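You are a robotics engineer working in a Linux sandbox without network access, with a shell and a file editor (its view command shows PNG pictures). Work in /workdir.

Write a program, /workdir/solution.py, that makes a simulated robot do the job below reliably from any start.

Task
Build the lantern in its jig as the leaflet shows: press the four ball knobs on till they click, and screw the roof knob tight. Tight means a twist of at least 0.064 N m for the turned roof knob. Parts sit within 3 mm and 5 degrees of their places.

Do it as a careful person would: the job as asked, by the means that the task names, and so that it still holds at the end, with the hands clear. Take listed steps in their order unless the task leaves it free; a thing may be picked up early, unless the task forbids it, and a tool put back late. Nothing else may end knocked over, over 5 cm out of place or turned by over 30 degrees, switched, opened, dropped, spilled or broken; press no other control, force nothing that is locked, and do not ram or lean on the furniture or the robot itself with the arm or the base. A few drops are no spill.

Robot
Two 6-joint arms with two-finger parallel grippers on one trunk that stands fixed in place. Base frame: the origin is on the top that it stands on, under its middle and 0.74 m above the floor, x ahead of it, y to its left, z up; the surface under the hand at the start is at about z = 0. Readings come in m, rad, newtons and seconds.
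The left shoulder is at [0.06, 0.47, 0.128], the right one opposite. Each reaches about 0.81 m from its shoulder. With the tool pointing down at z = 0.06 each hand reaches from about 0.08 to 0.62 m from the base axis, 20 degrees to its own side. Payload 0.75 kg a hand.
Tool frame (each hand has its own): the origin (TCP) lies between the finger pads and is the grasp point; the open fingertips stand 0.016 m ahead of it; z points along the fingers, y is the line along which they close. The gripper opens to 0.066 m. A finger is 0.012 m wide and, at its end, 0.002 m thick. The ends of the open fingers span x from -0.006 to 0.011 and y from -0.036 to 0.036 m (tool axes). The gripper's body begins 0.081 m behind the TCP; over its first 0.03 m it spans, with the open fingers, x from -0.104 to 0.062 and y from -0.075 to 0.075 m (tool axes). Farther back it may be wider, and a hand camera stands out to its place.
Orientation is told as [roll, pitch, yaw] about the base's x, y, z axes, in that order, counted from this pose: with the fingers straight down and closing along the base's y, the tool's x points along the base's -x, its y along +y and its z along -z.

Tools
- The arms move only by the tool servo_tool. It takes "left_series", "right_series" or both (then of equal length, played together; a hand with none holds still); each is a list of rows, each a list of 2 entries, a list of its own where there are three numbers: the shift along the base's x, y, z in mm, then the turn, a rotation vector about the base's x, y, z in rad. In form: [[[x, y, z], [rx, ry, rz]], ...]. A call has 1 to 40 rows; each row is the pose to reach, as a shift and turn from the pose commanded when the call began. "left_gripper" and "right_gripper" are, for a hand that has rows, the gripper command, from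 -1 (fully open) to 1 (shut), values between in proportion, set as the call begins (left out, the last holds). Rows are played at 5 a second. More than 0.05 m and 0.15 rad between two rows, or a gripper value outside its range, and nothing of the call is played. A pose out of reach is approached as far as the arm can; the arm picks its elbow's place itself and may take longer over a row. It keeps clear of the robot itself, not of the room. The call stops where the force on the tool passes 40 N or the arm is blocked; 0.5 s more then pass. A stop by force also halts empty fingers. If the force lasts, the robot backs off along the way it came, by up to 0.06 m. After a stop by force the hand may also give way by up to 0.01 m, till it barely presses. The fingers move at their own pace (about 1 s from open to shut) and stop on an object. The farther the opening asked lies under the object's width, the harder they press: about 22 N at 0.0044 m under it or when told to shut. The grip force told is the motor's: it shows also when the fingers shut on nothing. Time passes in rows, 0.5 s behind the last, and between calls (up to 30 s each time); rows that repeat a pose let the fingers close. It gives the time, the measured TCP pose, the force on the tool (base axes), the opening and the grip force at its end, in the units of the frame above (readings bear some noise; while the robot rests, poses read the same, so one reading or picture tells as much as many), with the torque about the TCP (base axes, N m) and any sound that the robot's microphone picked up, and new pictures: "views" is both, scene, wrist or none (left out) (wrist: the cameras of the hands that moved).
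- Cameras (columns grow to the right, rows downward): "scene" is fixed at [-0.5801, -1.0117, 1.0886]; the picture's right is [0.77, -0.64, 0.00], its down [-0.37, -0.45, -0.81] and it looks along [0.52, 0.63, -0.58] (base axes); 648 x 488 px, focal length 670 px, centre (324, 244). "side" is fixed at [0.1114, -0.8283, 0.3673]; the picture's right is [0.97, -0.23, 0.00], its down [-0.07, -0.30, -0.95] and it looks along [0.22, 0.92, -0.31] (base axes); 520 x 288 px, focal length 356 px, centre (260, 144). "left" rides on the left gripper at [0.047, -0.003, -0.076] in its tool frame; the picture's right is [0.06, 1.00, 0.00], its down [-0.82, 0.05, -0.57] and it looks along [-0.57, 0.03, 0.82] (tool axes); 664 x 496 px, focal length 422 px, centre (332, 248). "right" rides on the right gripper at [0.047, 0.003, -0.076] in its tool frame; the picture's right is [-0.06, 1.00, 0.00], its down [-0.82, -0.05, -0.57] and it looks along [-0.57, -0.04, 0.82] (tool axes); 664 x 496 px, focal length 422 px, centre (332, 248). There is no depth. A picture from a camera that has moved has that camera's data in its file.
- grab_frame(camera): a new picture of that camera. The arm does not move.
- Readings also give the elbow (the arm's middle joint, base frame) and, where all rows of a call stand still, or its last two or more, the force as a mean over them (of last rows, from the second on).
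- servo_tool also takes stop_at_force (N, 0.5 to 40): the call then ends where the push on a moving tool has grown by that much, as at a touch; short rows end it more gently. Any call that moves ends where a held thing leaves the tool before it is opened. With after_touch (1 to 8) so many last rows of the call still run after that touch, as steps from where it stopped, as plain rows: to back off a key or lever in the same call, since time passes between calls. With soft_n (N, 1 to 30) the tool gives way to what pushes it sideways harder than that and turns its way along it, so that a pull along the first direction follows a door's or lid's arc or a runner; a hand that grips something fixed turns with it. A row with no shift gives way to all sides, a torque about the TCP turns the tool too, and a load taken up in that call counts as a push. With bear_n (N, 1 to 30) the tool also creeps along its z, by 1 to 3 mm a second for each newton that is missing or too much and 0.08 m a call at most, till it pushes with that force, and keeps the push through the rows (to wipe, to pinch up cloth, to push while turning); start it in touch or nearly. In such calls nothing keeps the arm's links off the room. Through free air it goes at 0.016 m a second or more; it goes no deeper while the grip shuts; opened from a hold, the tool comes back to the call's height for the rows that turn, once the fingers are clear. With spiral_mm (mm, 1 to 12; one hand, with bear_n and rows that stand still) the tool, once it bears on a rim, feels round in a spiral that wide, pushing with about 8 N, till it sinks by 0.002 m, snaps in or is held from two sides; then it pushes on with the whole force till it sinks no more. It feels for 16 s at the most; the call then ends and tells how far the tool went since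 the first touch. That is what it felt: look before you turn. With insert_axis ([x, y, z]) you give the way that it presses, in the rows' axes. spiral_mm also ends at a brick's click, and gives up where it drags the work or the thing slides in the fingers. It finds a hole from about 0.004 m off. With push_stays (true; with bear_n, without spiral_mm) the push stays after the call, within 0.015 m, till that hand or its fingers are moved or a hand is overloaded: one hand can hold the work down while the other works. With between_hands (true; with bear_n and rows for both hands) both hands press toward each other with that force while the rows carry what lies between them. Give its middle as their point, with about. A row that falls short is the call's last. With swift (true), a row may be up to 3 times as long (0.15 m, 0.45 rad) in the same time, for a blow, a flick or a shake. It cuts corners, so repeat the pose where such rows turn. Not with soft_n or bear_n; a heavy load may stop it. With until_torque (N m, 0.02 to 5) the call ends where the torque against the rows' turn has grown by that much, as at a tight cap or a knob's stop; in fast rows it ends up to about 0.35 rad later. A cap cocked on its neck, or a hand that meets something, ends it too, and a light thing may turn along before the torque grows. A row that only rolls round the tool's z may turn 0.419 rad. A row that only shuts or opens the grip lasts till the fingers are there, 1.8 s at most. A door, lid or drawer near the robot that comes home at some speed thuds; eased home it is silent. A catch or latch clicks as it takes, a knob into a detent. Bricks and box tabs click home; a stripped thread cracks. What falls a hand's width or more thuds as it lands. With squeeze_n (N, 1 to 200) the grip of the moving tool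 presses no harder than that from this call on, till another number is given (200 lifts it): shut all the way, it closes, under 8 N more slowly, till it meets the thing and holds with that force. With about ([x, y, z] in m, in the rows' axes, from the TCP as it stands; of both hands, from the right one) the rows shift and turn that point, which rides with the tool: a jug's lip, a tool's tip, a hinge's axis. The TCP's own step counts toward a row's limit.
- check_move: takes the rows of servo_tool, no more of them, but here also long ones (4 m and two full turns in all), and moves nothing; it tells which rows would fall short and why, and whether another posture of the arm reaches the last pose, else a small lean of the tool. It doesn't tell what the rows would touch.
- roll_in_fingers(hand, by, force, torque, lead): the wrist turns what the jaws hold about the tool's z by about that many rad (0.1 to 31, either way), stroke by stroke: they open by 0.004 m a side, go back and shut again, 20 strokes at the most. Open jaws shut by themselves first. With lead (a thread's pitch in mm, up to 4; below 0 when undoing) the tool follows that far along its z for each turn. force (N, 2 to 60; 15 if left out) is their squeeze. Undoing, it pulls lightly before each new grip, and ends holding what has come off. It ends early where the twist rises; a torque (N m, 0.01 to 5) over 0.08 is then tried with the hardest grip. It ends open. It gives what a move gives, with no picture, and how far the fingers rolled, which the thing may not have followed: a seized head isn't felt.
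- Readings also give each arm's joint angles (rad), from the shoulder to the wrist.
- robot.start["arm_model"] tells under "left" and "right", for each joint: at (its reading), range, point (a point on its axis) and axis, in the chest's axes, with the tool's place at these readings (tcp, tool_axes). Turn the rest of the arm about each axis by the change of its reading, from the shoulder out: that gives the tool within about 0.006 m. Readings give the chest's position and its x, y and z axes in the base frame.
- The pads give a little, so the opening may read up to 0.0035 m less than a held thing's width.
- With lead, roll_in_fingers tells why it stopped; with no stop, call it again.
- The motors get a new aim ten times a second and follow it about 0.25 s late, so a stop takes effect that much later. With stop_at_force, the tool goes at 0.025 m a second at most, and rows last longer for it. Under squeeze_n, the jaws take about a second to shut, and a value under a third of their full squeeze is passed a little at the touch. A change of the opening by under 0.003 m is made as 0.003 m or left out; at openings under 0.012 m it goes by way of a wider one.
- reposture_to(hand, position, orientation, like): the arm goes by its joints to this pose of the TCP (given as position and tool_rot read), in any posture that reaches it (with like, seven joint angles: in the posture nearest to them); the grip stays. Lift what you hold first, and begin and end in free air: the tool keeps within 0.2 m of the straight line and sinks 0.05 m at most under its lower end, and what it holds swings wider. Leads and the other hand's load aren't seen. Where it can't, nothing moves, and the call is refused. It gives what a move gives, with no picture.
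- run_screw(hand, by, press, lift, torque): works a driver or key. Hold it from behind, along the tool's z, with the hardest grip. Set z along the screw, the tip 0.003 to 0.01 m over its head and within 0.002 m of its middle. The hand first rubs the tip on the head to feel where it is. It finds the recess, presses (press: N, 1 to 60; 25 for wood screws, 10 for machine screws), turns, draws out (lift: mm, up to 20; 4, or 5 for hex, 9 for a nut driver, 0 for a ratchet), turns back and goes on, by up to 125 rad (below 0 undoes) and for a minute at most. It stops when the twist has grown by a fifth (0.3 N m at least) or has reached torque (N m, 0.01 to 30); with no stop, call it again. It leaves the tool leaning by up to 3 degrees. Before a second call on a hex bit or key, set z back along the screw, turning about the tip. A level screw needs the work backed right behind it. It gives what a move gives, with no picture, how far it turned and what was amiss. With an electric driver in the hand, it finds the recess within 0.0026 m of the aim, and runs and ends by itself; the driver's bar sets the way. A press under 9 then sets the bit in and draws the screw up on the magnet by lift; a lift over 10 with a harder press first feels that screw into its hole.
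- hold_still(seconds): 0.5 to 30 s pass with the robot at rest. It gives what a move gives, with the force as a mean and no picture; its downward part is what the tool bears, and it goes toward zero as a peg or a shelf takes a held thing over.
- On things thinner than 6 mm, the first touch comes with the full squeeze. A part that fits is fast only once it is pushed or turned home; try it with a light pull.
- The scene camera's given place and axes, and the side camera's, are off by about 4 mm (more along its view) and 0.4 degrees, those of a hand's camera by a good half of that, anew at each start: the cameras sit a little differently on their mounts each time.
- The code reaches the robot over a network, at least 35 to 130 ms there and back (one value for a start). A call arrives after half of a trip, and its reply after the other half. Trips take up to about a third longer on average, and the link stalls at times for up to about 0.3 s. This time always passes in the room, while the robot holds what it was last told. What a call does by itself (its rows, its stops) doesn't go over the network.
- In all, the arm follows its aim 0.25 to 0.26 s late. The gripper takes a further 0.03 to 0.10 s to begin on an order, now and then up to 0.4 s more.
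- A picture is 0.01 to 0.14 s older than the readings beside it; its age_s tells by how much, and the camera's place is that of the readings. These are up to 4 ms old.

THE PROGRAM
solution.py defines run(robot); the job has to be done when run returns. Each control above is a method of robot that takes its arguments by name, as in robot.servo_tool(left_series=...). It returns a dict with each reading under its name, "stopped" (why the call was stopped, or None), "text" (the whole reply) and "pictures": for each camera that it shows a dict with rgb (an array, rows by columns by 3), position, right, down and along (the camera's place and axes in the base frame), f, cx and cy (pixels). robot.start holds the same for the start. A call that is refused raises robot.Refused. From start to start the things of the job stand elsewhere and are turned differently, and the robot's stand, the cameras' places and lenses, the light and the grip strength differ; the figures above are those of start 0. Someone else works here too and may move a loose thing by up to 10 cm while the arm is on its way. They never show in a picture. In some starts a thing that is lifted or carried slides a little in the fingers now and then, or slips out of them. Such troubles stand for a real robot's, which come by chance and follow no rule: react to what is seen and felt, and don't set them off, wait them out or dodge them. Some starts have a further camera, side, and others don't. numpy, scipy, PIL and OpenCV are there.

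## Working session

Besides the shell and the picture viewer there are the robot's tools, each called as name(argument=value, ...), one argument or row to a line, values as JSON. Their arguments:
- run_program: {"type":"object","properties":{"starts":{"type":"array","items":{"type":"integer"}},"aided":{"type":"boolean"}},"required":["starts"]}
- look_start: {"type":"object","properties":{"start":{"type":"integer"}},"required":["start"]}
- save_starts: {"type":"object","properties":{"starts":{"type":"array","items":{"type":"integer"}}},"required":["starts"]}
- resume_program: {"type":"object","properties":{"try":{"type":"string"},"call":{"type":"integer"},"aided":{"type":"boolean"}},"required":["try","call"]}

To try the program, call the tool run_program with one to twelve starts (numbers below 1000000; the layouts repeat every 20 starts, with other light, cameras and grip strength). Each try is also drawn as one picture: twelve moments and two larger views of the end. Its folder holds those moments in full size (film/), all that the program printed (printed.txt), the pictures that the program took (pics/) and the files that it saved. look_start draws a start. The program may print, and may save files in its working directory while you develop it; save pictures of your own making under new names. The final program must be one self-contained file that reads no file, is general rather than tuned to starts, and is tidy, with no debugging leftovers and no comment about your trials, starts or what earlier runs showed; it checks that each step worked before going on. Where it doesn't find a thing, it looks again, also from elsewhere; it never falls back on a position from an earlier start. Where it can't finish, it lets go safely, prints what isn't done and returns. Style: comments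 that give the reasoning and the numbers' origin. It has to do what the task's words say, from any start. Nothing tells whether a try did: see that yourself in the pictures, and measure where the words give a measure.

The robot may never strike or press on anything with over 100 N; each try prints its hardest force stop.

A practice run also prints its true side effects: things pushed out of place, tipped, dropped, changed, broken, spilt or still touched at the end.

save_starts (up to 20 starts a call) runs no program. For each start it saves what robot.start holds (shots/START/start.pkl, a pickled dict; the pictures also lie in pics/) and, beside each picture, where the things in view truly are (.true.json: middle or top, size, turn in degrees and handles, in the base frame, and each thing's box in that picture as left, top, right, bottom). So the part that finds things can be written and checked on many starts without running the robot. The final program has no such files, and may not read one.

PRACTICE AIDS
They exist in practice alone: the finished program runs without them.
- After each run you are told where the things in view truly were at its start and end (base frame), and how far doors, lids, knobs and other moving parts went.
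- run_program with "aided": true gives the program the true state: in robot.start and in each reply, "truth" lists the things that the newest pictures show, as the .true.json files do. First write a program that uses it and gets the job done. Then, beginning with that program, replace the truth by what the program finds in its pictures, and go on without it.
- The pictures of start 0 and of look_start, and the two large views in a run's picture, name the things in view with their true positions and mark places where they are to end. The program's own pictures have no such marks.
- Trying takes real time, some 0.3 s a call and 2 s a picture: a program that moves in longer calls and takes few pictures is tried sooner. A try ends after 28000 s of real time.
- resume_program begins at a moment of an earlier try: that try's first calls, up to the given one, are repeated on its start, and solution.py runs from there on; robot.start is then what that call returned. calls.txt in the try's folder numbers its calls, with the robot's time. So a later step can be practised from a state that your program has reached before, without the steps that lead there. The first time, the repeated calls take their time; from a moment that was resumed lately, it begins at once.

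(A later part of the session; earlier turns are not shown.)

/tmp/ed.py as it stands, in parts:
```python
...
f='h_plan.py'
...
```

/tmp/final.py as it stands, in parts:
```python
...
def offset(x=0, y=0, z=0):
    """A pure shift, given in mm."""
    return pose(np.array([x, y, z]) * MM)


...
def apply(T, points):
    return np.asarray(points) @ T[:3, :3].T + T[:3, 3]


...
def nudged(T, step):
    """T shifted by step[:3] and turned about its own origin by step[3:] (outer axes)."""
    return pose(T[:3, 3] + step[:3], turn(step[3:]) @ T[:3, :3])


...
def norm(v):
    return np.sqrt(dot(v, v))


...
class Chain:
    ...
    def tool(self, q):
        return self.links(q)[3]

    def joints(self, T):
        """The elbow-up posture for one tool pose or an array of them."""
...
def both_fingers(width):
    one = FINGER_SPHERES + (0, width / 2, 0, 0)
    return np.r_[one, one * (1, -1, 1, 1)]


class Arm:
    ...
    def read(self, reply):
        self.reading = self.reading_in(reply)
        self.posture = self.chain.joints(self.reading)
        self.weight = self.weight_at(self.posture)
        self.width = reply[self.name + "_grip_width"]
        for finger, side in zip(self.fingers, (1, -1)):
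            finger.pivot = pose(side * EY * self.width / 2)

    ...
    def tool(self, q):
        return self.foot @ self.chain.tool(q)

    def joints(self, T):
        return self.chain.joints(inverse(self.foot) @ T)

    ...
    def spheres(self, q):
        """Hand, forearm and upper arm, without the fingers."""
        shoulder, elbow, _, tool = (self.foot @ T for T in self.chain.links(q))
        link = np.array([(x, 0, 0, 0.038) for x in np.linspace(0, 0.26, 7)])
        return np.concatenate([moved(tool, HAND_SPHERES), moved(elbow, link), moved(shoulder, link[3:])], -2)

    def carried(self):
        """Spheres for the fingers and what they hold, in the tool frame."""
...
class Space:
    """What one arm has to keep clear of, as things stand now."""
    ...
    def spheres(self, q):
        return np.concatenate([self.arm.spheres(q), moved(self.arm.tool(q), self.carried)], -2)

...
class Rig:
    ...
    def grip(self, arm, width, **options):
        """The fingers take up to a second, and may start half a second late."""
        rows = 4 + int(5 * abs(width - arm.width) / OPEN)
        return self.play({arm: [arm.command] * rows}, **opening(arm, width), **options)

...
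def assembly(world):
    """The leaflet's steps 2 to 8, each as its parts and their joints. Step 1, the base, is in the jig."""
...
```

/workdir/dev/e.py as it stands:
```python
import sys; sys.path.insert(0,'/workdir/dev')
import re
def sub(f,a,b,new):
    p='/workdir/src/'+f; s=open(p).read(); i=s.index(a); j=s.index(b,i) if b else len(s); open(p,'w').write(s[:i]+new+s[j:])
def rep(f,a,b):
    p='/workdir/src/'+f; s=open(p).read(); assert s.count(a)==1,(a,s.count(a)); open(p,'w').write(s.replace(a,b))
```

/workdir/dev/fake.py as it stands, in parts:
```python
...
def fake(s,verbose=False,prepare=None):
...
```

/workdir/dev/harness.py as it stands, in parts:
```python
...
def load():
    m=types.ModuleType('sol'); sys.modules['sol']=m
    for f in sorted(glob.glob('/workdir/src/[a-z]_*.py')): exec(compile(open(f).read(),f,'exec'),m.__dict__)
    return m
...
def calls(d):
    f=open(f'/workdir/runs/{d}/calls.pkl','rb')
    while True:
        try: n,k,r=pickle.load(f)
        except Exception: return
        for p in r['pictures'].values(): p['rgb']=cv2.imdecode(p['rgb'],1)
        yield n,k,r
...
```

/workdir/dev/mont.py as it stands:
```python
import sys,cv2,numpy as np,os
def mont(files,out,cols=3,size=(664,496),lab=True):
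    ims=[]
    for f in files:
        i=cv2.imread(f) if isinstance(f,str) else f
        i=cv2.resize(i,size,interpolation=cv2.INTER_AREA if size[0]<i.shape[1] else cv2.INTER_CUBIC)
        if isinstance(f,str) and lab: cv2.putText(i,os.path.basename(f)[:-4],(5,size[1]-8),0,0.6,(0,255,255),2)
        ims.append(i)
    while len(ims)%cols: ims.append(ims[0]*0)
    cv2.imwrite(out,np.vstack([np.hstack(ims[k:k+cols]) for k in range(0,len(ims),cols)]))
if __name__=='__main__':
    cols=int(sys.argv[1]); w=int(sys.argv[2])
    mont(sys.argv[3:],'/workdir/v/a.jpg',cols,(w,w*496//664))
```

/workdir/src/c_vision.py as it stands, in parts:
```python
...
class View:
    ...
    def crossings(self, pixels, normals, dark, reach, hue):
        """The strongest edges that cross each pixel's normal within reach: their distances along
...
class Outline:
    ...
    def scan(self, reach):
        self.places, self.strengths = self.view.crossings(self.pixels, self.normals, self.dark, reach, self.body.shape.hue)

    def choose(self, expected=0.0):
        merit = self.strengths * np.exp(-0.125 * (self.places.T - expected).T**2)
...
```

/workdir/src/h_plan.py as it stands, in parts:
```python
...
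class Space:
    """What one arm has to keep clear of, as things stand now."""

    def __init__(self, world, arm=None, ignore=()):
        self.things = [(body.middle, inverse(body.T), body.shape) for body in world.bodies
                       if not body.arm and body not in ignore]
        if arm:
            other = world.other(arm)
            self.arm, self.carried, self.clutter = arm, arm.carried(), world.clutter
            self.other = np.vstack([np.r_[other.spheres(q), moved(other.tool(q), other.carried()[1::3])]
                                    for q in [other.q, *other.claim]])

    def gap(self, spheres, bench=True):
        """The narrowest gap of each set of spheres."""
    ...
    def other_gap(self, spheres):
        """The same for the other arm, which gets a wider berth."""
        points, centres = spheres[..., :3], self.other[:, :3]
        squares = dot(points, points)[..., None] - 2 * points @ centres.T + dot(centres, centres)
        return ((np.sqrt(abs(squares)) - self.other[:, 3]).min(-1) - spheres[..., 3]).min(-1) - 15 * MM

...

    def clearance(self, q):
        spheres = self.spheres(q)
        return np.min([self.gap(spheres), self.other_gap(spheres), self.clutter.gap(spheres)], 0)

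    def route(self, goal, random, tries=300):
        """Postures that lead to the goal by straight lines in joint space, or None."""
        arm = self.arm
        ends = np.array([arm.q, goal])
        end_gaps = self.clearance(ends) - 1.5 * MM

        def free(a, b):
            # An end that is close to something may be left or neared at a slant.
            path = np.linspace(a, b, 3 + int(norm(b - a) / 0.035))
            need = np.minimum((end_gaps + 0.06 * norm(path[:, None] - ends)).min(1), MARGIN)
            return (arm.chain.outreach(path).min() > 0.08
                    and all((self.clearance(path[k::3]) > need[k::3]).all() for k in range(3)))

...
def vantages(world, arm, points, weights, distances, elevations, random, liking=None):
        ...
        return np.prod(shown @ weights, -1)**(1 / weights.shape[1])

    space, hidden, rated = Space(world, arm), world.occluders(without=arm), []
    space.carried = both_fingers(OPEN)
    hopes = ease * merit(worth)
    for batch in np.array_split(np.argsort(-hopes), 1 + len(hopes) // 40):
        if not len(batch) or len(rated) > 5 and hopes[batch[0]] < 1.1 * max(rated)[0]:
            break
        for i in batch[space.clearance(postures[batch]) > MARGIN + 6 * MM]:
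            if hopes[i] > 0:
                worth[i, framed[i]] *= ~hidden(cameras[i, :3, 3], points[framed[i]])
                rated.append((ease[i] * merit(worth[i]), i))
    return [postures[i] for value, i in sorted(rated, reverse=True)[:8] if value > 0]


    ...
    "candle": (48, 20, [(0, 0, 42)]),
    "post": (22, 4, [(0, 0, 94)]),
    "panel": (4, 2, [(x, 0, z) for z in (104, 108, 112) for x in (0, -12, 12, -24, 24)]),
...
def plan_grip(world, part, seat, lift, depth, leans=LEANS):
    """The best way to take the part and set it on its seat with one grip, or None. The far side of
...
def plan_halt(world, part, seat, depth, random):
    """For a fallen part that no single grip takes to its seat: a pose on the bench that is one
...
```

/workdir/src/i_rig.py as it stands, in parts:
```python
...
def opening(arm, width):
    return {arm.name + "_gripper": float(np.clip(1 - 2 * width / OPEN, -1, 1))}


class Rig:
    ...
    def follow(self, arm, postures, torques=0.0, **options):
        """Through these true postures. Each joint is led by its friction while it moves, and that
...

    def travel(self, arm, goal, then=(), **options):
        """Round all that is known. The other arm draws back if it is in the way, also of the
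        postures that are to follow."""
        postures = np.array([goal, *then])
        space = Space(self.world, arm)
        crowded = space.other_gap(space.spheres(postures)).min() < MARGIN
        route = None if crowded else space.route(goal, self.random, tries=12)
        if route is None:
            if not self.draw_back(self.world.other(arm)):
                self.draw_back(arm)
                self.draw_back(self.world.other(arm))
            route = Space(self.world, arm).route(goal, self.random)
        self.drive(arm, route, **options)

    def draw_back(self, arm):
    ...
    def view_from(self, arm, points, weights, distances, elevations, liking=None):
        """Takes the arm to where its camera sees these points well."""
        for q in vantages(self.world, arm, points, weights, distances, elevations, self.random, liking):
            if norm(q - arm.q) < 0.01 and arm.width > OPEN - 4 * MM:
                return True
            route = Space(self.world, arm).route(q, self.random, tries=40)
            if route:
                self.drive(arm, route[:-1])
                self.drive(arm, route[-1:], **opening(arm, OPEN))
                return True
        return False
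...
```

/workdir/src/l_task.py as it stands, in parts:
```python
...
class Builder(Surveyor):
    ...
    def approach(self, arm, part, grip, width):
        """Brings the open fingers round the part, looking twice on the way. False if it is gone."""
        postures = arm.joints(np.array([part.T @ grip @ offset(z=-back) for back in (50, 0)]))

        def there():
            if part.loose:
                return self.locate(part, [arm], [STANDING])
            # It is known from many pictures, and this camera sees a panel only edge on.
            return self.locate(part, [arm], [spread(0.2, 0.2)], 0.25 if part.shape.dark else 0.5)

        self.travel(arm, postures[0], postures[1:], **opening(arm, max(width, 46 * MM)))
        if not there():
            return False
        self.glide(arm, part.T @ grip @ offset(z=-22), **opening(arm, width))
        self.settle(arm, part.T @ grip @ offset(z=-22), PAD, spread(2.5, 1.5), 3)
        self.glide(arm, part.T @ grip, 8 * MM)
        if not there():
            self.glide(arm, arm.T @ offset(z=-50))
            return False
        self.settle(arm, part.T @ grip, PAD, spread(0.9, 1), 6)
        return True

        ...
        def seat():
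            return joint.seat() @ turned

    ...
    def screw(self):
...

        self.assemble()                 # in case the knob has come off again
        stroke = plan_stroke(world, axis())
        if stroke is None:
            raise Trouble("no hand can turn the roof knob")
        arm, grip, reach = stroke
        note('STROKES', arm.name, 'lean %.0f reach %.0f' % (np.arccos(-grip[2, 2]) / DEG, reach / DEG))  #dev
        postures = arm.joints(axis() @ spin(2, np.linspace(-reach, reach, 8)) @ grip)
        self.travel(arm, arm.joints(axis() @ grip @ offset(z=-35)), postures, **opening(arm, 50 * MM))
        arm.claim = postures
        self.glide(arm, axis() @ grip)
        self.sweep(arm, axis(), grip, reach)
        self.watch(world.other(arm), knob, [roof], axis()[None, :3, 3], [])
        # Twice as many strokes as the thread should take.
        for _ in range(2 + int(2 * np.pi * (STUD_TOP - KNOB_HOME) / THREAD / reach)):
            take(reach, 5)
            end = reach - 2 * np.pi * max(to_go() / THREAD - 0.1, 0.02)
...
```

```bash
cd /workdir; export OMP_NUM_THREADS=1; cat src/d_chain.py; sed -n 1,170p src/e_arm.py; python3 - <<'E'
import sys; sys.path.insert(0,'dev')
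import harness,numpy as np,cv2
np.set_printoptions(suppress=True,precision=2,linewidth=200)
for i,(n,k,r) in enumerate(harness.calls('023_start165')):
    if i>266: break
    if i<246: continue
    if 'right_series' in k: print(i,r['clock'],len(k['right_series']),np.array(r['right_position'])*1e3,np.degrees(r['right_joint angles']).round(),r['right_wrist_force'],r['right_elbow'])
    if i in (252,254,256,259,262):
        for c,p in r['pictures'].items(): cv2.imwrite(f'/tmp/p{i}.jpg',p['rgb'][...,::-1])
E
python3 dev/mont.py 3 600 /tmp/p252.jpg /tmp/p254.jpg /tmp/p256.jpg /tmp/p259.jpg /tmp/p262.jpg
```

```text
# ---------------------------------------------------------------- arm kinematics

DOWN = np.diag([-1.0, 1, -1])                       # tool axes at roll = pitch = yaw = 0
FLANGE = pose(rotation=np.c_[-EZ, EY, EX])          # tool axes in those of the last link


class Chain:
    """Waist, shoulder, elbow and a roll-pitch-roll wrist; each link runs along its own x."""

    def __init__(self, model, chest):
        joints = [0, 1, 3, 4, 5, 6]                 # the third of the seven readings never moves
        points = np.array(model["point"])[joints] + chest
        tool = pose(np.add(model["tcp"], chest), np.transpose(model["tool_axes"]))
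        self.shoulder = points[1]
        self.lengths = norm(np.diff([points[1], points[2], points[4], tool[:3, 3]], axis=0))
        q = self.joints(tool)
        signs = np.sign(dot(self.axes(q)[1], np.array(model["axis"])[joints]))
        ends = np.array(model["range"])[joints].T - np.array(model["at"])[joints]
        self.low, self.high = np.sort(q + signs * ends, axis=0)
        # Keep off the stops, and off the singular postures: straight elbow, straight wrist.
        self.low = np.maximum(self.low + 8 * DEG, [-9, -9, 20 * DEG, -9, 16 * DEG, -9])
        self.high = self.high - 8 * DEG

    def links(self, q):
        """Frames at the shoulder, elbow, wrist and tool, for one posture or an array of them."""
        q = np.moveaxis(q, -1, 0)
        upper, fore, hand = (pose(EX * length) for length in self.lengths)
        shoulder = pose(self.shoulder) @ spin(2, q[0]) @ spin(1, q[1])
        elbow = shoulder @ upper @ spin(1, q[2])
        wrist = elbow @ fore @ spin(0, q[3]) @ spin(1, q[4])
        return shoulder, elbow, wrist, wrist @ hand @ spin(0, q[5]) @ FLANGE

    def tool(self, q):
        return self.links(q)[3]

    def joints(self, T):
        """The elbow-up posture for one tool pose or an array of them."""
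        upper, fore, hand = self.lengths
        w = T[..., :3, 3] - hand * T[..., :3, 2] - self.shoulder
        waist = np.arctan2(w[..., 1], w[..., 0])
        elbow = np.arccos(np.clip((dot(w, w) - upper**2 - fore**2) / (2 * upper * fore), -1, 1))
        shoulder = (-np.arctan2(w[..., 2], norm(w[..., :2]))
                    - np.arctan2(fore * np.sin(elbow), upper + fore * np.cos(elbow)))
        R = spin(1, -shoulder - elbow) @ spin(2, -waist) @ T @ FLANGE.T
        return np.stack([waist, shoulder, elbow, np.arctan2(R[..., 1, 0], -R[..., 2, 0]),
                         np.arccos(np.clip(R[..., 0, 0], -1, 1)),
                         np.arctan2(R[..., 0, 1], R[..., 0, 2])], -1)

    def allows(self, q):
        return ((q > self.low) & (q < self.high)).all(-1) & (self.outreach(q) > 0.1)

    def outreach(self, q):
        """How far the wrist is from the waist's axis, where the waist's angle is undefined."""
        return self.lengths[0] * np.cos(q[..., 1]) + self.lengths[1] * np.cos(q[..., 1] + q[..., 2])

    def axes(self, q):
        """A point on each joint's axis, and its direction."""
        shoulder, elbow, wrist, _ = (T[:3].T for T in self.links(q))
        return (np.array([shoulder[3], shoulder[3], elbow[3], wrist[3], wrist[3], wrist[3]]),
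                np.array([EZ, shoulder[1], elbow[1], elbow[0], wrist[1], wrist[0]]))

    def jacobian(self, q, point):
        """Shift of a point that rides on the hand, and the hand's turn, for each joint."""
        points, axes = self.axes(q)
        return np.c_[np.cross(axes, point - points), axes].T

    def weight(self, q):
        """Torque of the arm's own weight on each joint, with masses usual for an arm of this size."""
        shoulder, elbow, wrist, tool = self.links(q)
        masses = [(2, 0.80, apply(shoulder, 0.21 * EX)), (3, 0.73, apply(elbow, 0.18 * EX)),
                  (5, 0.37, apply(wrist, 0.06 * EX)), (6, 0.60, apply(tool, [-0.024, 0, -0.09]))]
        return sum(-9.81 * mass * self.jacobian(q, at)[2] * (np.arange(6) < carriers)
                   for carriers, mass, at in masses)


# ---------------------------------------------------------------- one arm

OPEN = 66 * MM
# Joint stiffness (N m/rad) and the half width of the band (rad) in which friction holds a joint
# against its motor, from stepping each joint to and fro.
STIFFNESS = np.array([43, 265, 227, 78, 37, 10.4])
BAND = np.array([4.5, 10, 7.5, 4.5, 4.5, 4.5]) * 1e-3
LEAD = BAND * (0.7, 1.05, 0.8, 0.65, 0.7, 0.75)
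# What the calibration leaves unexplained in a new posture: six joint angles and a shift.
SLACK = np.r_[np.array([0.05, 0.05, 0.05, 0.12, 0.15, 0.12]) * DEG, np.full(3, 0.2 * MM)]


def finger_spheres():
    out, z = [], FINGER[0, 4] - 1
    while z > FINGER[-1, 4] + 8:
        x0, x1, y0, y1 = (np.interp(-z, -FINGER[:, 4], FINGER[:, k]) for k in range(4))
        radius = (y1 - y0) / 2
        out += [(x, y0 + radius, z, radius) for x in np.linspace(x0 + 0.8 * radius, x1 - 0.8 * radius, 3)]
        z -= max(1.2 * radius, 3)
    return np.array(out) * MM


# Spheres (x, y, z, radius) that fill a finger, and the rest of the hand: the fingers' rail, the
# camera, the motor, the housing opposite the camera, and the wrist.
FINGER_SPHERES = finger_spheres()
HAND_SPHERES = MM * np.array(
    [(x, y, -85, 16) for x in (-9, 9) for y in np.linspace(-63, 63, 8)]
    + [(49, 0, -79, 14), (32, 0, -87, 12), (-14, 0, -113, 29), (-52, 0, -115, 20)]
    + [(x, y, z, 22) for x, z in ((-97, -108), (-76, -117)) for y in (-8, 8)]
    + [(0, 0, z, 38) for z in (-140, -170, -200)])


def moved(T, spheres):
    """Spheres carried by one pose or by an array of poses."""
    centres = spheres[:, :3] @ np.swapaxes(T[..., :3, :3], -1, -2) + T[..., None, :3, 3]
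    return np.concatenate([centres, np.broadcast_to(spheres[:, 3:], centres.shape[:-1] + (1,))], -1)


def both_fingers(width):
    one = FINGER_SPHERES + (0, width / 2, 0, 0)
    return np.r_[one, one * (1, -1, 1, 1)]


class Arm:
    """Keeps three things apart: what the arm is told, what its motors read, and where it is."""

    def __init__(self, name, start, belief):
        self.name, self.belief = name, belief
        self.chain = Chain(start["arm_model"][name], start["chest position"])
        self.reading = self.reading_in(start)
        self.held = None
        self.claim = []                 # postures it is about to take, which the other arm leaves free
        # Between motor and hand: each joint's zero, its bending under weight, and the foot's place.
        self.errors = belief.add(np.r_[np.array([0.6, 0.6, 0.8, 1.5, 2, 2]) * DEG,
                                       np.array([0, 0.05, 0.08, 0.4, 0.4, 0.5]) * DEG, np.full(3, 5 * MM)])
        self.slack = belief.add(SLACK)
        self.posture = self.posture_seen = self.chain.joints(self.reading)
        self.weight = self.chain.weight(self.posture)
        self.cache = None, None, None
        mount = inverse(self.reading) @ camera_pose(start["pictures"][name])
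        self.camera = Body(belief, name, None, mount, spread(2.5, 0.25), self)
        self.fingers = [Body(belief, "finger", finger_shape(side), pose(), spread(0, 0), self) for side in (1, -1)]
        # Between command and motor: the commanded pose is never told, so it is tracked from the
        # rows. Its error (tool axes) and each joint's sag per N m are learnt from every move.
        self.sag, self.trim = -0.55 / STIFFNESS, np.zeros(6)
        self.command = self.chain.tool(self.posture + self.sag * self.weight)
        self.lag_doubt = np.diag(np.r_[spread(2, 0.4), 0.2 / STIFFNESS]**2)
        self.read(start)

    def reading_in(self, reply):
        angles = Rotation.from_euler("xyz", reply[self.name + "_tool_rot"])
        return pose(reply[self.name + "_position"], angles.as_matrix() @ DOWN)

    def read(self, reply):
        self.reading = self.reading_in(reply)
        self.posture = self.chain.joints(self.reading)
        self.weight = self.weight_at(self.posture)
        self.width = reply[self.name + "_grip_width"]
        for finger, side in zip(self.fingers, (1, -1)):
            finger.pivot = pose(side * EY * self.width / 2)

    def load_at(self, q):
        if self.held is None:
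            return np.zeros(6)
        middle = apply(self.chain.tool(q) @ self.held.local, self.held.shape.centre)
        return -9.81 * self.held.mass * self.chain.jacobian(q, middle)[2]

    def weight_at(self, q):
        return self.chain.weight(q) + self.load_at(q)

    def bend(self, weight):
        errors = self.belief.x[self.errors]
        return errors[:6] + errors[6:12] * weight + self.belief.x[self.slack][:6]

    @property
    def foot(self):
        return pose(self.belief.x[self.errors][12:] + self.belief.x[self.slack][6:])

    @property
    def q(self):
        """The true joint angles."""
        return self.posture + self.bend(self.weight)

    @property
    def T(self):
        """The true tool pose."""
        q, foot = self.q, self.foot
        key = q.tobytes() + foot.tobytes()
        if key != self.cache[0]:
            self.cache = key, foot @ self.chain.tool(q), self.chain.jacobian(q, -foot[:3, 3])
        return self.cache[1]

    def tool(self, q):
        return self.foot @ self.chain.tool(q)

    def joints(self, T):
        return self.chain.joints(inverse(self.foot) @ T)

    def motion(self):
        self.T
        joints, out = self.cache[2], np.zeros((6, len(self.belief.x)))
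        out[:, self.errors] = np.c_[joints, joints * self.weight, np.eye(6, 3)]
        out[:, self.slack] = np.c_[joints, np.eye(6, 3)]
        return out

    def forget_slack(self):
        """The unexplained error is new after a long move and nearly the same after a short one."""
        keep = 0.99 * np.exp(-(norm(self.posture - self.posture_seen) / 0.4)**2)
        self.belief.fade(self.slack, keep, SLACK * np.sqrt(1 - keep**2))
        self.posture_seen = self.posture

    def spheres(self, q):
        """Hand, forearm and upper arm, without the fingers."""
        shoulder, elbow, _, tool = (self.foot @ T for T in self.chain.links(q))
        link = np.array([(x, 0, 0, 0.038) for x in np.linspace(0, 0.26, 7)])
        return np.concatenate([moved(tool, HAND_SPHERES), moved(elbow, link), moved(shoulder, link[3:])], -2)

    def carried(self):
        """Spheres for the fingers and what they hold, in the tool frame."""
        fingers = both_fingers(self.width)
        if self.held is None:
            return fingers
        # It may slide down by a centimetre on the way.
        slid = inverse(self.T) @ offset(z=-8) @ self.held.T
        return np.r_[fingers, moved(slid, self.held.shape.filling)]

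    def rest_for(self, q):
        """The joint command that leaves friction unloaded when the true angles are q."""
        own, load = self.chain.weight(q), self.load_at(q)
        return q - self.bend(own + load) + self.sag * own - load / STIFFNESS + self.trim

    def learn_lag(self, short):
        """After a free move that fell short by these joint angles."""
        axes = np.kron(np.eye(2), self.reading[:3, :3])
        own = self.chain.weight(self.posture)
        H = np.c_[-np.linalg.solve(self.chain.jacobian(self.posture, self.reading[:3, 3]), axes), np.diag(own)]
        gain = self.lag_doubt @ H.T @ np.linalg.inv(H @ self.lag_doubt @ H.T + np.diag((0.7 * BAND)**2))
        step = gain @ (short + self.trim)
        self.trim = 0.5 * (short + self.trim - H @ step)
        self.lag_doubt -= gain @ H @ self.lag_doubt
        self.lag_doubt[:6, :6] += np.diag(spread(0.1, 0.02)**2)
        self.command = self.command @ pose(step[:3], turn(step[3:6]))
        self.sag += step[6:]

    def lose_command(self):
        """A call that was stopped leaves the command somewhere near the hand."""
        self.command = self.chain.tool(self.rest_for(self.q))
        self.lag_doubt[:6, :6] += np.diag(spread(8, 1.5)**2)
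246 525.4 8 [198.  172.6 284.4] [ 74.  28.   0.  58.  20.  39. -25.] [1.6, 6.0, -1.0] [0.112, -0.2852, 0.3659]
247 531.0 25 [ 247.2 -469.   280.1] [ -0. -42.   0. 116.   0.  90. -25.] [-1.2, 0.5, -0.1] [-0.095, -0.4702, 0.392]
250 538.6 5 [ 247.6 -470.2  317.2] [ -0. -39.   0. 107.   0.  97. -25.] [2.3, -0.4, -0.3] [-0.082, -0.469, 0.3991]
251 543.4 21 [ 85.8  96.7 132.9] [ 82.  18.   0. 101.  63.  17.  -2.] [-0.2, 2.7, 1.2] [0.08, -0.3221, 0.3952]
252 544.2 1 [ 85.6  96.5 132.7] [ 82.  18.   0. 101.  63.  17.  -2.] [0.3, 3.6, 0.4] [0.08, -0.3221, 0.3952]
263 580.1 8 [ 80.8  70.5 291.4] [ 83.   1.   0. 102.  61.  17.   0.] [1.4, 3.7, -0.4] [0.0692, -0.405, 0.427]
264 582.9 11 [262.2 152.4 347.8] [ 60.  30.   0.  54.  68.  47. -44.] [-5.1, -8.0, -4.9] [0.1601, -0.296, 0.3591]
265 585.3 9 [275.5 185.3 148. ] [ 61.  47.   0.  55.  67.  47. -45.] [-7.5, -11.8, -0.4] [0.1869, -0.244, 0.2901]
266 586.0 1 [275.8 185.4 149.8] [ 61.  47.   0.  54.  67.  47. -44.] [-7.6, -11.7, 0.4] [0.1878, -0.2439, 0.2898]
```

View /workdir/v/a.jpg

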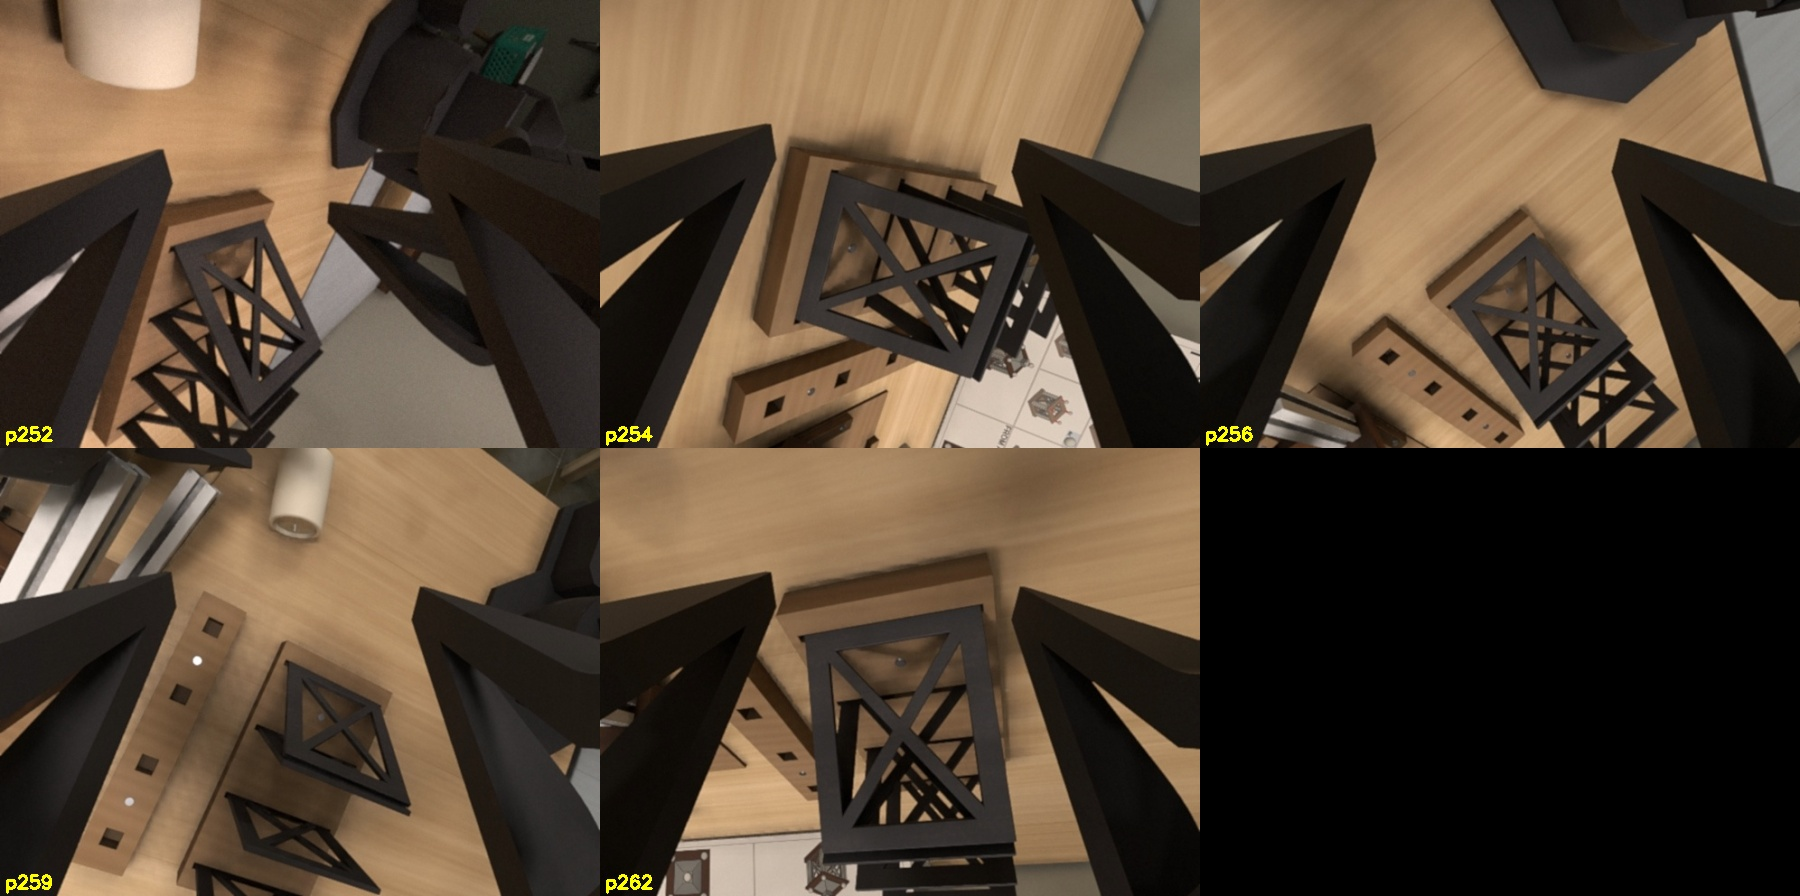

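```bash
cd /workdir; export OMP_NUM_THREADS=1 OPENBLAS_NUM_THREADS=1; cat > /tmp/t.py <<'E'
import sys; sys.path.insert(0,'/workdir/dev')
import harness,numpy as np,pickle
np.set_printoptions(suppress=True,precision=0,linewidth=200)
S=harness.load(); n,rig=pickle.load(open('/workdir/runs/023_start165/ck6.pkl','rb')); print(n)
W=rig.world
for p,c in zip(W.posts,S.CORNERS): p.put(S.offset(269+56*c[0],-41+56*c[1],26),S.STANDING)
C={}
for i,(nm,k,r) in enumerate(harness.calls('023_start165')):
    if i>252: break
    if i>240: C[i]=(k,r)
for ci in (250,251):
    for a in W.arms: a.read(C[ci-1][1])
    arm=W.arms[1]; sp=S.Space(W,arm); T0=arm.T
    sp.carried=S.both_fingers(S.OPEN)
    for row in C[ci][0]['right_series']:
        T=S.nudged(T0,np.r_[np.array(row[0])*1e-3,row[1]]); q=arm.joints(T); s=sp.spheres(q)
        g=sp.gap(s[:,None]); j=g.argmin()
        print(T[:3,3]*1e3,np.degrees(q),'gap %.0f'%(g[j]*1e3),j,s[j]*1e3)
    print(ci,{k:v for k,v in C[ci][0].items() if 'series' not in k}, C[ci][1]['clock']-C[ci-1][1]['clock'])
E
python3 /tmp/t.py
```

```text
194
[ 251. -470.  291.] [  -0. -119.  102.    0.   92.  -25.] gap 40 19 [ 267. -448.  415.   20.]
[ 251. -470.  311.] [  -0. -118.   98.    0.   95.  -25.] gap 40 19 [ 267. -448.  435.   20.]
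[ 251. -470.  321.] [  -0. -117.   95.    0.   97.  -25.] gap 40 19 [ 266. -448.  444.   20.]
[ 251. -470.  321.] [  -0. -117.   95.    0.   97.  -25.] gap 40 19 [ 266. -448.  444.   20.]
[ 249. -470.  321.] [  -0. -118.   96.    0.   97.  -25.] gap 40 19 [ 263. -448.  445.   20.]
250 {} 2.2000000000000455
[ 262. -461.  316.] [   1. -116.   95.    1.   95.  -25.] gap 40 19 [ 277. -441.  439.   20.]
[ 279. -440.  313.] [   4. -113.   95.    4.   92.  -24.] gap 40 19 [ 291. -425.  437.   20.]
[ 299. -405.  308.] [   9. -110.   95.    8.   87.  -23.] gap 40 19 [ 308. -399.  433.   20.]
[ 315. -367.  302.] [  14. -107.   94.   11.   83.  -21.] gap 40 19 [ 322. -370.  428.   20.]
[ 325. -327.  297.] [  19. -103.   94.   15.   78.  -20.] gap 40 19 [ 333. -339.  422.   20.]
[ 331. -286.  291.] [  24. -100.   93.   19.   74.  -19.] gap 40 19 [ 341. -307.  415.   20.]
[ 331. -244.  285.] [ 28. -97.  93.  22.  69. -17.] gap 40 19 [ 345. -274.  407.   20.]
[ 327. -202.  278.] [ 33. -93.  93.  26.  65. -16.] gap 40 19 [ 345. -240.  397.   20.]
[ 318. -161.  270.] [ 38. -90.  92.  30.  60. -15.] gap 40 19 [ 341. -207.  386.   20.]
[ 304. -121.  262.] [ 43. -87.  92.  34.  55. -13.] gap 40 19 [ 334. -173.  373.   20.]
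[287. -83. 252.] [ 48. -84.  92.  37.  51. -12.] gap 40 19 [ 323. -141.  358.   20.]
[267. -48. 240.] [ 52. -80.  91.  41.  46. -11.] gap 40 19 [ 308. -110.  342.   20.]
[243. -15. 227.] [ 57. -77.  91.  45.  42.  -9.] gap 40 19 [290. -80. 325.  20.]
[216.  15. 213.] [ 62. -74.  91.  49.  37.  -8.] gap 17 79 [230.   8. 178.   1.]
[187.  41. 196.] [ 67. -71.  91.  53.  32.  -7.] gap 1 96 [209.  18. 171.   4.]
[156.  63. 177.] [ 72. -67.  90.  57.  28.  -6.] gap 0 110 [201.  12. 172.  11.]
[123.  82. 157.] [ 76. -64.  90.  61.  23.  -5.] gap 20 0 [174. -12. 161.  16.]
[101.  91. 142.] [ 80. -62.  90.  64.  20.  -5.] gap 37 0 [150.  -3. 145.  16.]
[ 89.  96. 134.] [ 81. -61.  90.  65.  18.  -5.] gap 35 20 [197.  42. 215.  22.]
[ 89.  96. 134.] [ 81. -61.  90.  65.  18.  -5.] gap 35 20 [197.  42. 215.  22.]
[ 90.  93. 137.] [ 81. -61.  90.  65.  19.  -5.] gap 37 16 [ 60.  12. 170.  14.]
251 {'right_gripper': -1.0} 4.7999999999999545
```

```bash
cd /workdir; export OMP_NUM_THREADS=1 OPENBLAS_NUM_THREADS=1; grep -n "travel(\|Space(\|opening(" src/*.py | cut -c1-170; python3 - <<'E'
import sys; sys.path.insert(0,'dev')
from e import *
rep('h_plan.py','''    """What one arm has to keep clear of, as things stand now."""

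    def __init__(self, world, arm=None, ignore=()):
''','''    """What one arm has to keep clear of, as things stand now. Its fingers may open to `width` on the way."""

    def __init__(self, world, arm=None, width=0.0, ignore=()):
''')
rep('h_plan.py','''            self.arm, self.carried, self.clutter = arm, arm.carried(), world.clutter
''','''            self.arm, self.carried, self.clutter = arm, arm.carried(), world.clutter
            if width and abs(width - arm.width) > 4 * MM:
                self.carried = np.r_[self.carried, both_fingers(width)]
''')
rep('i_rig.py','''    def travel(self, arm, goal, then=(), **options):
        """Round all that is known. The other arm draws back if it is in the way, also of the
        postures that are to follow."""
        postures = np.array([goal, *then])
        space = Space(self.world, arm)
''','''    def travel(self, arm, goal, then=(), width=0.0):
        """Round all that is known, while the fingers go to that width. The other arm draws back if
        it is in the way, also of the postures that are to follow."""
        postures = np.array([goal, *then])
        space = Space(self.world, arm, width)
''')
rep('i_rig.py','''            route = Space(self.world, arm).route(goal, self.random)
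        self.drive(arm, route, **options)
''','''            route = Space(self.world, arm, width).route(goal, self.random)
        self.drive(arm, route, **(opening(arm, width) if width else {}))
''')
rep('i_rig.py','route = Space(self.world, arm).route(q, self.random, tries=40)','route = Space(self.world, arm, OPEN).route(q, self.random, tries=40)')
rep('l_task.py','postures[1:], **opening(arm, max(width, 46 * MM)))','postures[1:], max(width, 46 * MM))')
rep('l_task.py','postures, **opening(arm, 50 * MM))','postures, 50 * MM)')
rep('h_plan.py','"post": (22, 4, [(0, 0, 94)]),','"post": (22, 4, [(0, 0, z) for z in (94, 70, 45, 20)]),')
E
cat > dev/audit.py <<'E'
"""Narrowest gaps on travel moves, with the fingers as they will be."""
import sys; sys.path[:0]=['/workdir/dev']
import fake,numpy as np,traceback
def prepare(S,rig):
    plain=rig.drive
    def drive(arm,route,**o):
        if route:
            sp=S.Space(rig.world,arm); w=.033*(1-o[arm.name+'_gripper']) if o else None
            if w is not None: sp.carried=S.both_fingers(w)
            Q=np.vstack([np.linspace(a,b,3+int(S.norm(b-a)/.015)) for a,b in zip([arm.q]+list(route),route)])
            g=sp.gap(sp.spheres(Q))*1e3; j=g.argmin(); P=arm.tool(Q)[:,:3,3]
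            if g[j]<11: print('   gap %.0f (start %.0f end %.0f) at %.0f mm from start, %.0f from end'%(g[j],g[0],g[-1],S.norm(P[j]-P[0])*1e3,S.norm(P[j]-P[-1])*1e3),arm.held and arm.held.name,[f.name for f in traceback.extract_stack()][-3:-1],sum(p.done for p in rig.world.parts))
        return plain(arm,route,**o)
    rig.drive=drive
for s in sys.argv[1:]: fake.fake(int(s),prepare=prepare)
E
(python3 dev/audit.py 0 3 5 > /tmp/f1.txt 2>&1 &  python3 dev/audit.py 6 8 11 > /tmp/f2.txt 2>&1; wait); cat /tmp/f1.txt /tmp/f2.txt | grep -v "^The lantern"
```

```text
src/g_find.py:145:        if part and score > 0.58 and Space(world).gap(moved(T, part.shape.filling)) > -5 * MM:
src/g_find.py:220:    return [T for score, T in rated if score > 0.68 and Space(world).gap(moved(T, part.shape.filling * (1, 1, 1, 0.5))) > -6 * MM]
src/h_plan.py:130:    space, hidden, rated = Space(world, arm), world.occluders(without=arm), []
src/h_plan.py:183:    space, plans = Space(world, ignore=[part]), []
src/h_plan.py:216:    ghost, space, halts = Part(Belief(), part.name, part.shape, part.mass), Space(others), []
src/h_plan.py:236:    space, strokes = Space(world, ignore=[world.knob]), []
src/i_rig.py:15:def opening(arm, width):
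src/i_rig.py:63:    def travel(self, arm, goal, then=(), **options):
src/i_rig.py:67:        space = Space(self.world, arm)
src/i_rig.py:74:            route = Space(self.world, arm).route(goal, self.random)
src/i_rig.py:80:        route = Space(self.world, arm).route(goal, self.random) if norm(goal - arm.q) > 0.1 else []
src/i_rig.py:128:        return self.play({arm: [arm.command] * rows}, **opening(arm, width), **options)
src/i_rig.py:135:            route = Space(self.world, arm).route(q, self.random, tries=40)
src/i_rig.py:138:                self.drive(arm, route[-1:], **opening(arm, OPEN))
src/k_look.py:72:        cells = cells[Space(world).gap(np.c_[cells, 0 * cells[:, 0]][:, None]) > 11 * MM]
src/l_task.py:63:        self.travel(arm, postures[0], postures[1:], **opening(arm, max(width, 46 * MM)))
src/l_task.py:66:        self.glide(arm, part.T @ grip @ offset(z=-22), **opening(arm, width))
src/l_task.py:183:        self.travel(arm, postures[0], postures[1:])
src/l_task.py:368:        self.travel(arm, arm.joints(axis() @ grip @ offset(z=-35)), postures, **opening(arm, 50 * MM))
src/l_task.py:469:                elif Space(world).gap(moved(arm.T, both_fingers(arm.width))) < MARGIN:
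   gap 7 (start 10 end 7) at 387 mm from start, 0 from end panel ['carry', 'travel'] 6
   gap 7 (start 10 end 7) at 308 mm from start, 0 from end panel ['carry', 'travel'] 7
   gap 7 (start 10 end 7) at 266 mm from start, 0 from end panel ['carry', 'travel'] 8
   gap 7 (start 10 end 7) at 309 mm from start, 0 from end panel ['carry', 'travel'] 9
   gap 10 (start 38 end 10) at 310 mm from start, 0 from end roof ['carry', 'travel'] 15
0 (320, 10) sim 1179 calls 557 pics 208 cpu 52 can:l15/0.5 pos:r40/1.1 pos:l25/0.6 pos:l20/0.4 pos:l10/0.2 pan:l60/6.4 pan:l40/1.6 pan:l-30/1.2 pan:l-30/0.9 fra:r-20/0.6z1 bal:r40/1.8 bal:r-30/1.3 bal:r20/0.9 bal:r15/0.8 roo:r35/0.8 roo:l30/1.1 [('left', 'lean 35 reach 75')] ok
   gap 7 (start 10 end 7) at 384 mm from start, 0 from end panel ['carry', 'travel'] 6
   gap 7 (start 10 end 7) at 308 mm from start, 0 from end panel ['carry', 'travel'] 7
   gap 7 (start 10 end 7) at 273 mm from start, 0 from end panel ['carry', 'travel'] 8
   gap 7 (start 10 end 7) at 311 mm from start, 0 from end panel ['carry', 'travel'] 9
   gap 10 (start 38 end 10) at 324 mm from start, 0 from end roof ['carry', 'travel'] 15
   gap 9 (start 15 end 9) at 23 mm from start, 0 from end None ['screw', 'travel'] 17
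3 (320, 60) sim 1245 calls 555 pics 206 cpu 49 can:l10/0.2 pos:l-25/0.7 pos:l15/0.4 pos:l15/0.3 pos:l10/0.2 pan:l45/2.6 pan:l-35/1.1 pan:l-20/0.7 pan:l-25/0.6 fra:l25/0.8z1 bal:r-30/1.2 bal:l25/1.2 bal:r20/0.8 bal:l5/0.5 roo:r-40/1.2 roo:l20/0.9 [('left', 'lean 0 reach 135')] ok
   gap 7 (start 10 end 7) at 358 mm from start, 0 from end panel ['carry', 'travel'] 6
   gap 5 (start 5 end 40) at 0 mm from start, 389 from end None ['travel', 'draw_back'] 7
   gap 7 (start 10 end 7) at 290 mm from start, 0 from end panel ['carry', 'travel'] 7
   gap 7 (start 10 end 7) at 308 mm from start, 0 from end panel ['carry', 'travel'] 8
   gap 7 (start 10 end 7) at 311 mm from start, 0 from end panel ['carry', 'travel'] 9
   gap 9 (start 38 end 9) at 416 mm from start, 0 from end roof ['carry', 'travel'] 15
5 (270, -40) sim 1273 calls 557 pics 206 cpu 51 can:r-10/0.2 pos:r30/0.6 pos:r25/0.5 pos:l20/0.4 pos:l15/0.3 pan:r50/2.4 pan:l40/1.9 pan:l40/1.8 pan:l-30/1.2 fra:r10/0.4z1 bal:l25/1.1 bal:r-25/0.9 bal:r10/0.6 bal:r5/0.5 roo:r20/0.4 roo:r20/0.8 [('right', 'lean 5 reach 135')] ok
   gap 7 (start 10 end 7) at 386 mm from start, 0 from end panel ['carry', 'travel'] 6
   gap 7 (start 10 end 7) at 308 mm from start, 0 from end panel ['carry', 'travel'] 7
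   gap 7 (start 10 end 7) at 264 mm from start, 0 from end panel ['carry', 'travel'] 8
   gap 7 (start 10 end 7) at 311 mm from start, 0 from end panel ['carry', 'travel'] 9
   gap 9 (start 38 end 9) at 307 mm from start, 0 from end roof ['carry', 'travel'] 15
6 (270, 110) sim 1209 calls 547 pics 206 cpu 52 can:l-5/0.1 pos:l15/0.3 pos:l10/0.2 pos:l5/0.2 pos:l5/0.1 pan:l-30/1.1 pan:l-20/0.6 pan:l-15/0.5 pan:l15/0.4 fra:l15/0.3z1 bal:r35/1.4 bal:r25/1.0 bal:l20/0.9 bal:l20/0.9 roo:r-45/1.5 roo:l-15/0.7 [('left', 'lean 10 reach 135')] ok
   gap 7 (start 10 end 7) at 358 mm from start, 0 from end panel ['carry', 'travel'] 6
   gap 7 (start 10 end 7) at 313 mm from start, 0 from end panel ['carry', 'travel'] 7
   gap 5 (start 5 end 33) at 0 mm from start, 40 from end None ['watch', 'view_from'] 7
   gap 7 (start 10 end 7) at 271 mm from start, 0 from end panel ['carry', 'travel'] 8
   gap 7 (start 10 end 7) at 311 mm from start, 0 from end panel ['carry', 'travel'] 9
   gap 9 (start 38 end 9) at 266 mm from start, 0 from end roof ['carry', 'travel'] 15
   gap 11 (start 16 end 11) at 27 mm from start, 0 from end None ['screw', 'travel'] 17
8 (320, -40) sim 1194 calls 559 pics 208 cpu 49 can:r30/0.8 pos:r35/0.8 pos:l-25/0.7 pos:r30/0.6 pos:l15/0.4 pan:r50/3.0 pan:l50/2.5 pan:l45/2.2 pan:l-35/1.3 fra:r-15/0.4z1 bal:r30/1.3 bal:r-25/0.9 bal:r15/0.7 bal:r-10/0.5 roo:r25/0.6 roo:r25/0.9 [('right', 'lean 25 reach 87')] ok
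   gap 7 (start 10 end 7) at 387 mm from start, 0 from end panel ['carry', 'travel'] 6
   gap 7 (start 10 end 7) at 308 mm from start, 0 from end panel ['carry', 'travel'] 7
   gap 7 (start 10 end 7) at 266 mm from start, 0 from end panel ['carry', 'travel'] 8
   gap 7 (start 10 end 7) at 309 mm from start, 0 from end panel ['carry', 'travel'] 9
   gap 9 (start 38 end 9) at 257 mm from start, 0 from end roof ['carry', 'travel'] 15
11 (320, 10) sim 1189 calls 553 pics 208 cpu 44 can:l10/0.4 pos:r40/1.1 pos:l25/0.6 pos:l20/0.4 pos:l10/0.2 pan:l60/6.4 pan:l40/1.6 pan:l-30/1.2 pan:l-30/0.9 fra:r-20/0.6z1 bal:r40/1.8 bal:r-30/1.2 bal:r20/0.9 bal:r15/0.7 roo:r-30/0.9 roo:l30/1.1 [('left', 'lean 35 reach 75')] ok
```

```bash
cd /workdir; export OMP_NUM_THREADS=1 OPENBLAS_NUM_THREADS=1; python3 - <<'E'
import sys; sys.path.insert(0,'dev')
from e import *
rep('h_plan.py','''    def clearance(self, q):
        spheres = self.spheres(q)
        return np.min([self.gap(spheres), self.other_gap(spheres), self.clutter.gap(spheres)], 0)
''','''    def clearances(self, q):
        """For each posture: from known things, from the other arm and from clutter."""
        spheres = self.spheres(q)
        return np.stack([self.gap(spheres), self.other_gap(spheres), self.clutter.gap(spheres)], -1)
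''')
rep('h_plan.py','end_gaps = self.clearance(ends)','end_gaps = self.clearances(ends)')
rep('h_plan.py','(end_gaps + 0.06 * norm(path[:, None] - ends)).min(1)','(end_gaps + 0.06 * norm(path[:, None] - ends)[..., None]).min(1)')
rep('h_plan.py','(self.clearance(path[k::3])','(self.clearances(path[k::3])')
rep('h_plan.py','space.clearance(postures[batch]) >','space.clearances(postures[batch]).min(1) >')
rep('c_vision.py','''        self.places, self.strengths = self.view.crossings(self.pixels, self.normals, self.dark, reach, self.body.shape.hue)
''','''        self.places, self.strengths = self.view.crossings(self.pixels, self.normals, self.dark, reach,
                                                          self.body.shape.hue)
''')
rep('g_find.py','''    return [T for score, T in rated if score > 0.68 and Space(world)''','''    return [T for score, T in rated
            if score > 0.68 and Space(world)''')
E
grep -n "clearance(" src/*.py
cat > /tmp/t.py <<'E'
import sys,glob,time; sys.path.insert(0,'/workdir/dev')
import harness,numpy as np,pickle
np.set_printoptions(suppress=True,precision=0,linewidth=200)
S=harness.load()
for d,k,name in ('023_start167',6,'post'),('023_start168',6,'post'),('021_start132',11,'frame'):
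    n,rig=pickle.load(open(f'/workdir/runs/{d}/ck{k}.pkl','rb')); W=rig.world; t=time.time()
    parts,joints=next(s for s in S.assembly(W) if not all(p.done for p in s[0]))
    p=next(p for p in parts if not p.built); j=next(j for j in joints if all(q.joint!=j.name for q in parts))
    plan=S.plan_grip(W,p,j.seat(),S.LIFT,j.depth+j.over)
    print(d,n,p.name,p.middle*1e3,p.T[:3,2]*100,plan and (plan.cost,plan.arm.name,S.apply(plan.grip,S.PAD)*1e3,np.degrees(np.arcsin(plan.grip[0,2]))))
    if plan is None or plan.cost>8:
        h=S.plan_halt(W,p,j.seat(),j.depth+j.over,rig.random); print('  halt',h is not None and (h[:3,3]*1e3,h[:3,2]*100),time.time()-t)
E
python3 /tmp/t.py
```

```text
023_start167 239 post [409.  75.  32.] [ 93.   0. -37.] None
  halt False 7.856980562210083
023_start168 194 post [371. 162.  11.] [100.  -2.  -0.] None
  halt False 8.568215370178223
021_start132 378 frame [442. -66.   5.] [  0.   0. 100.] (np.float64(1.8474772140679767), 'left', array([  0., -58.,   6.]), np.float64(20.0))
```

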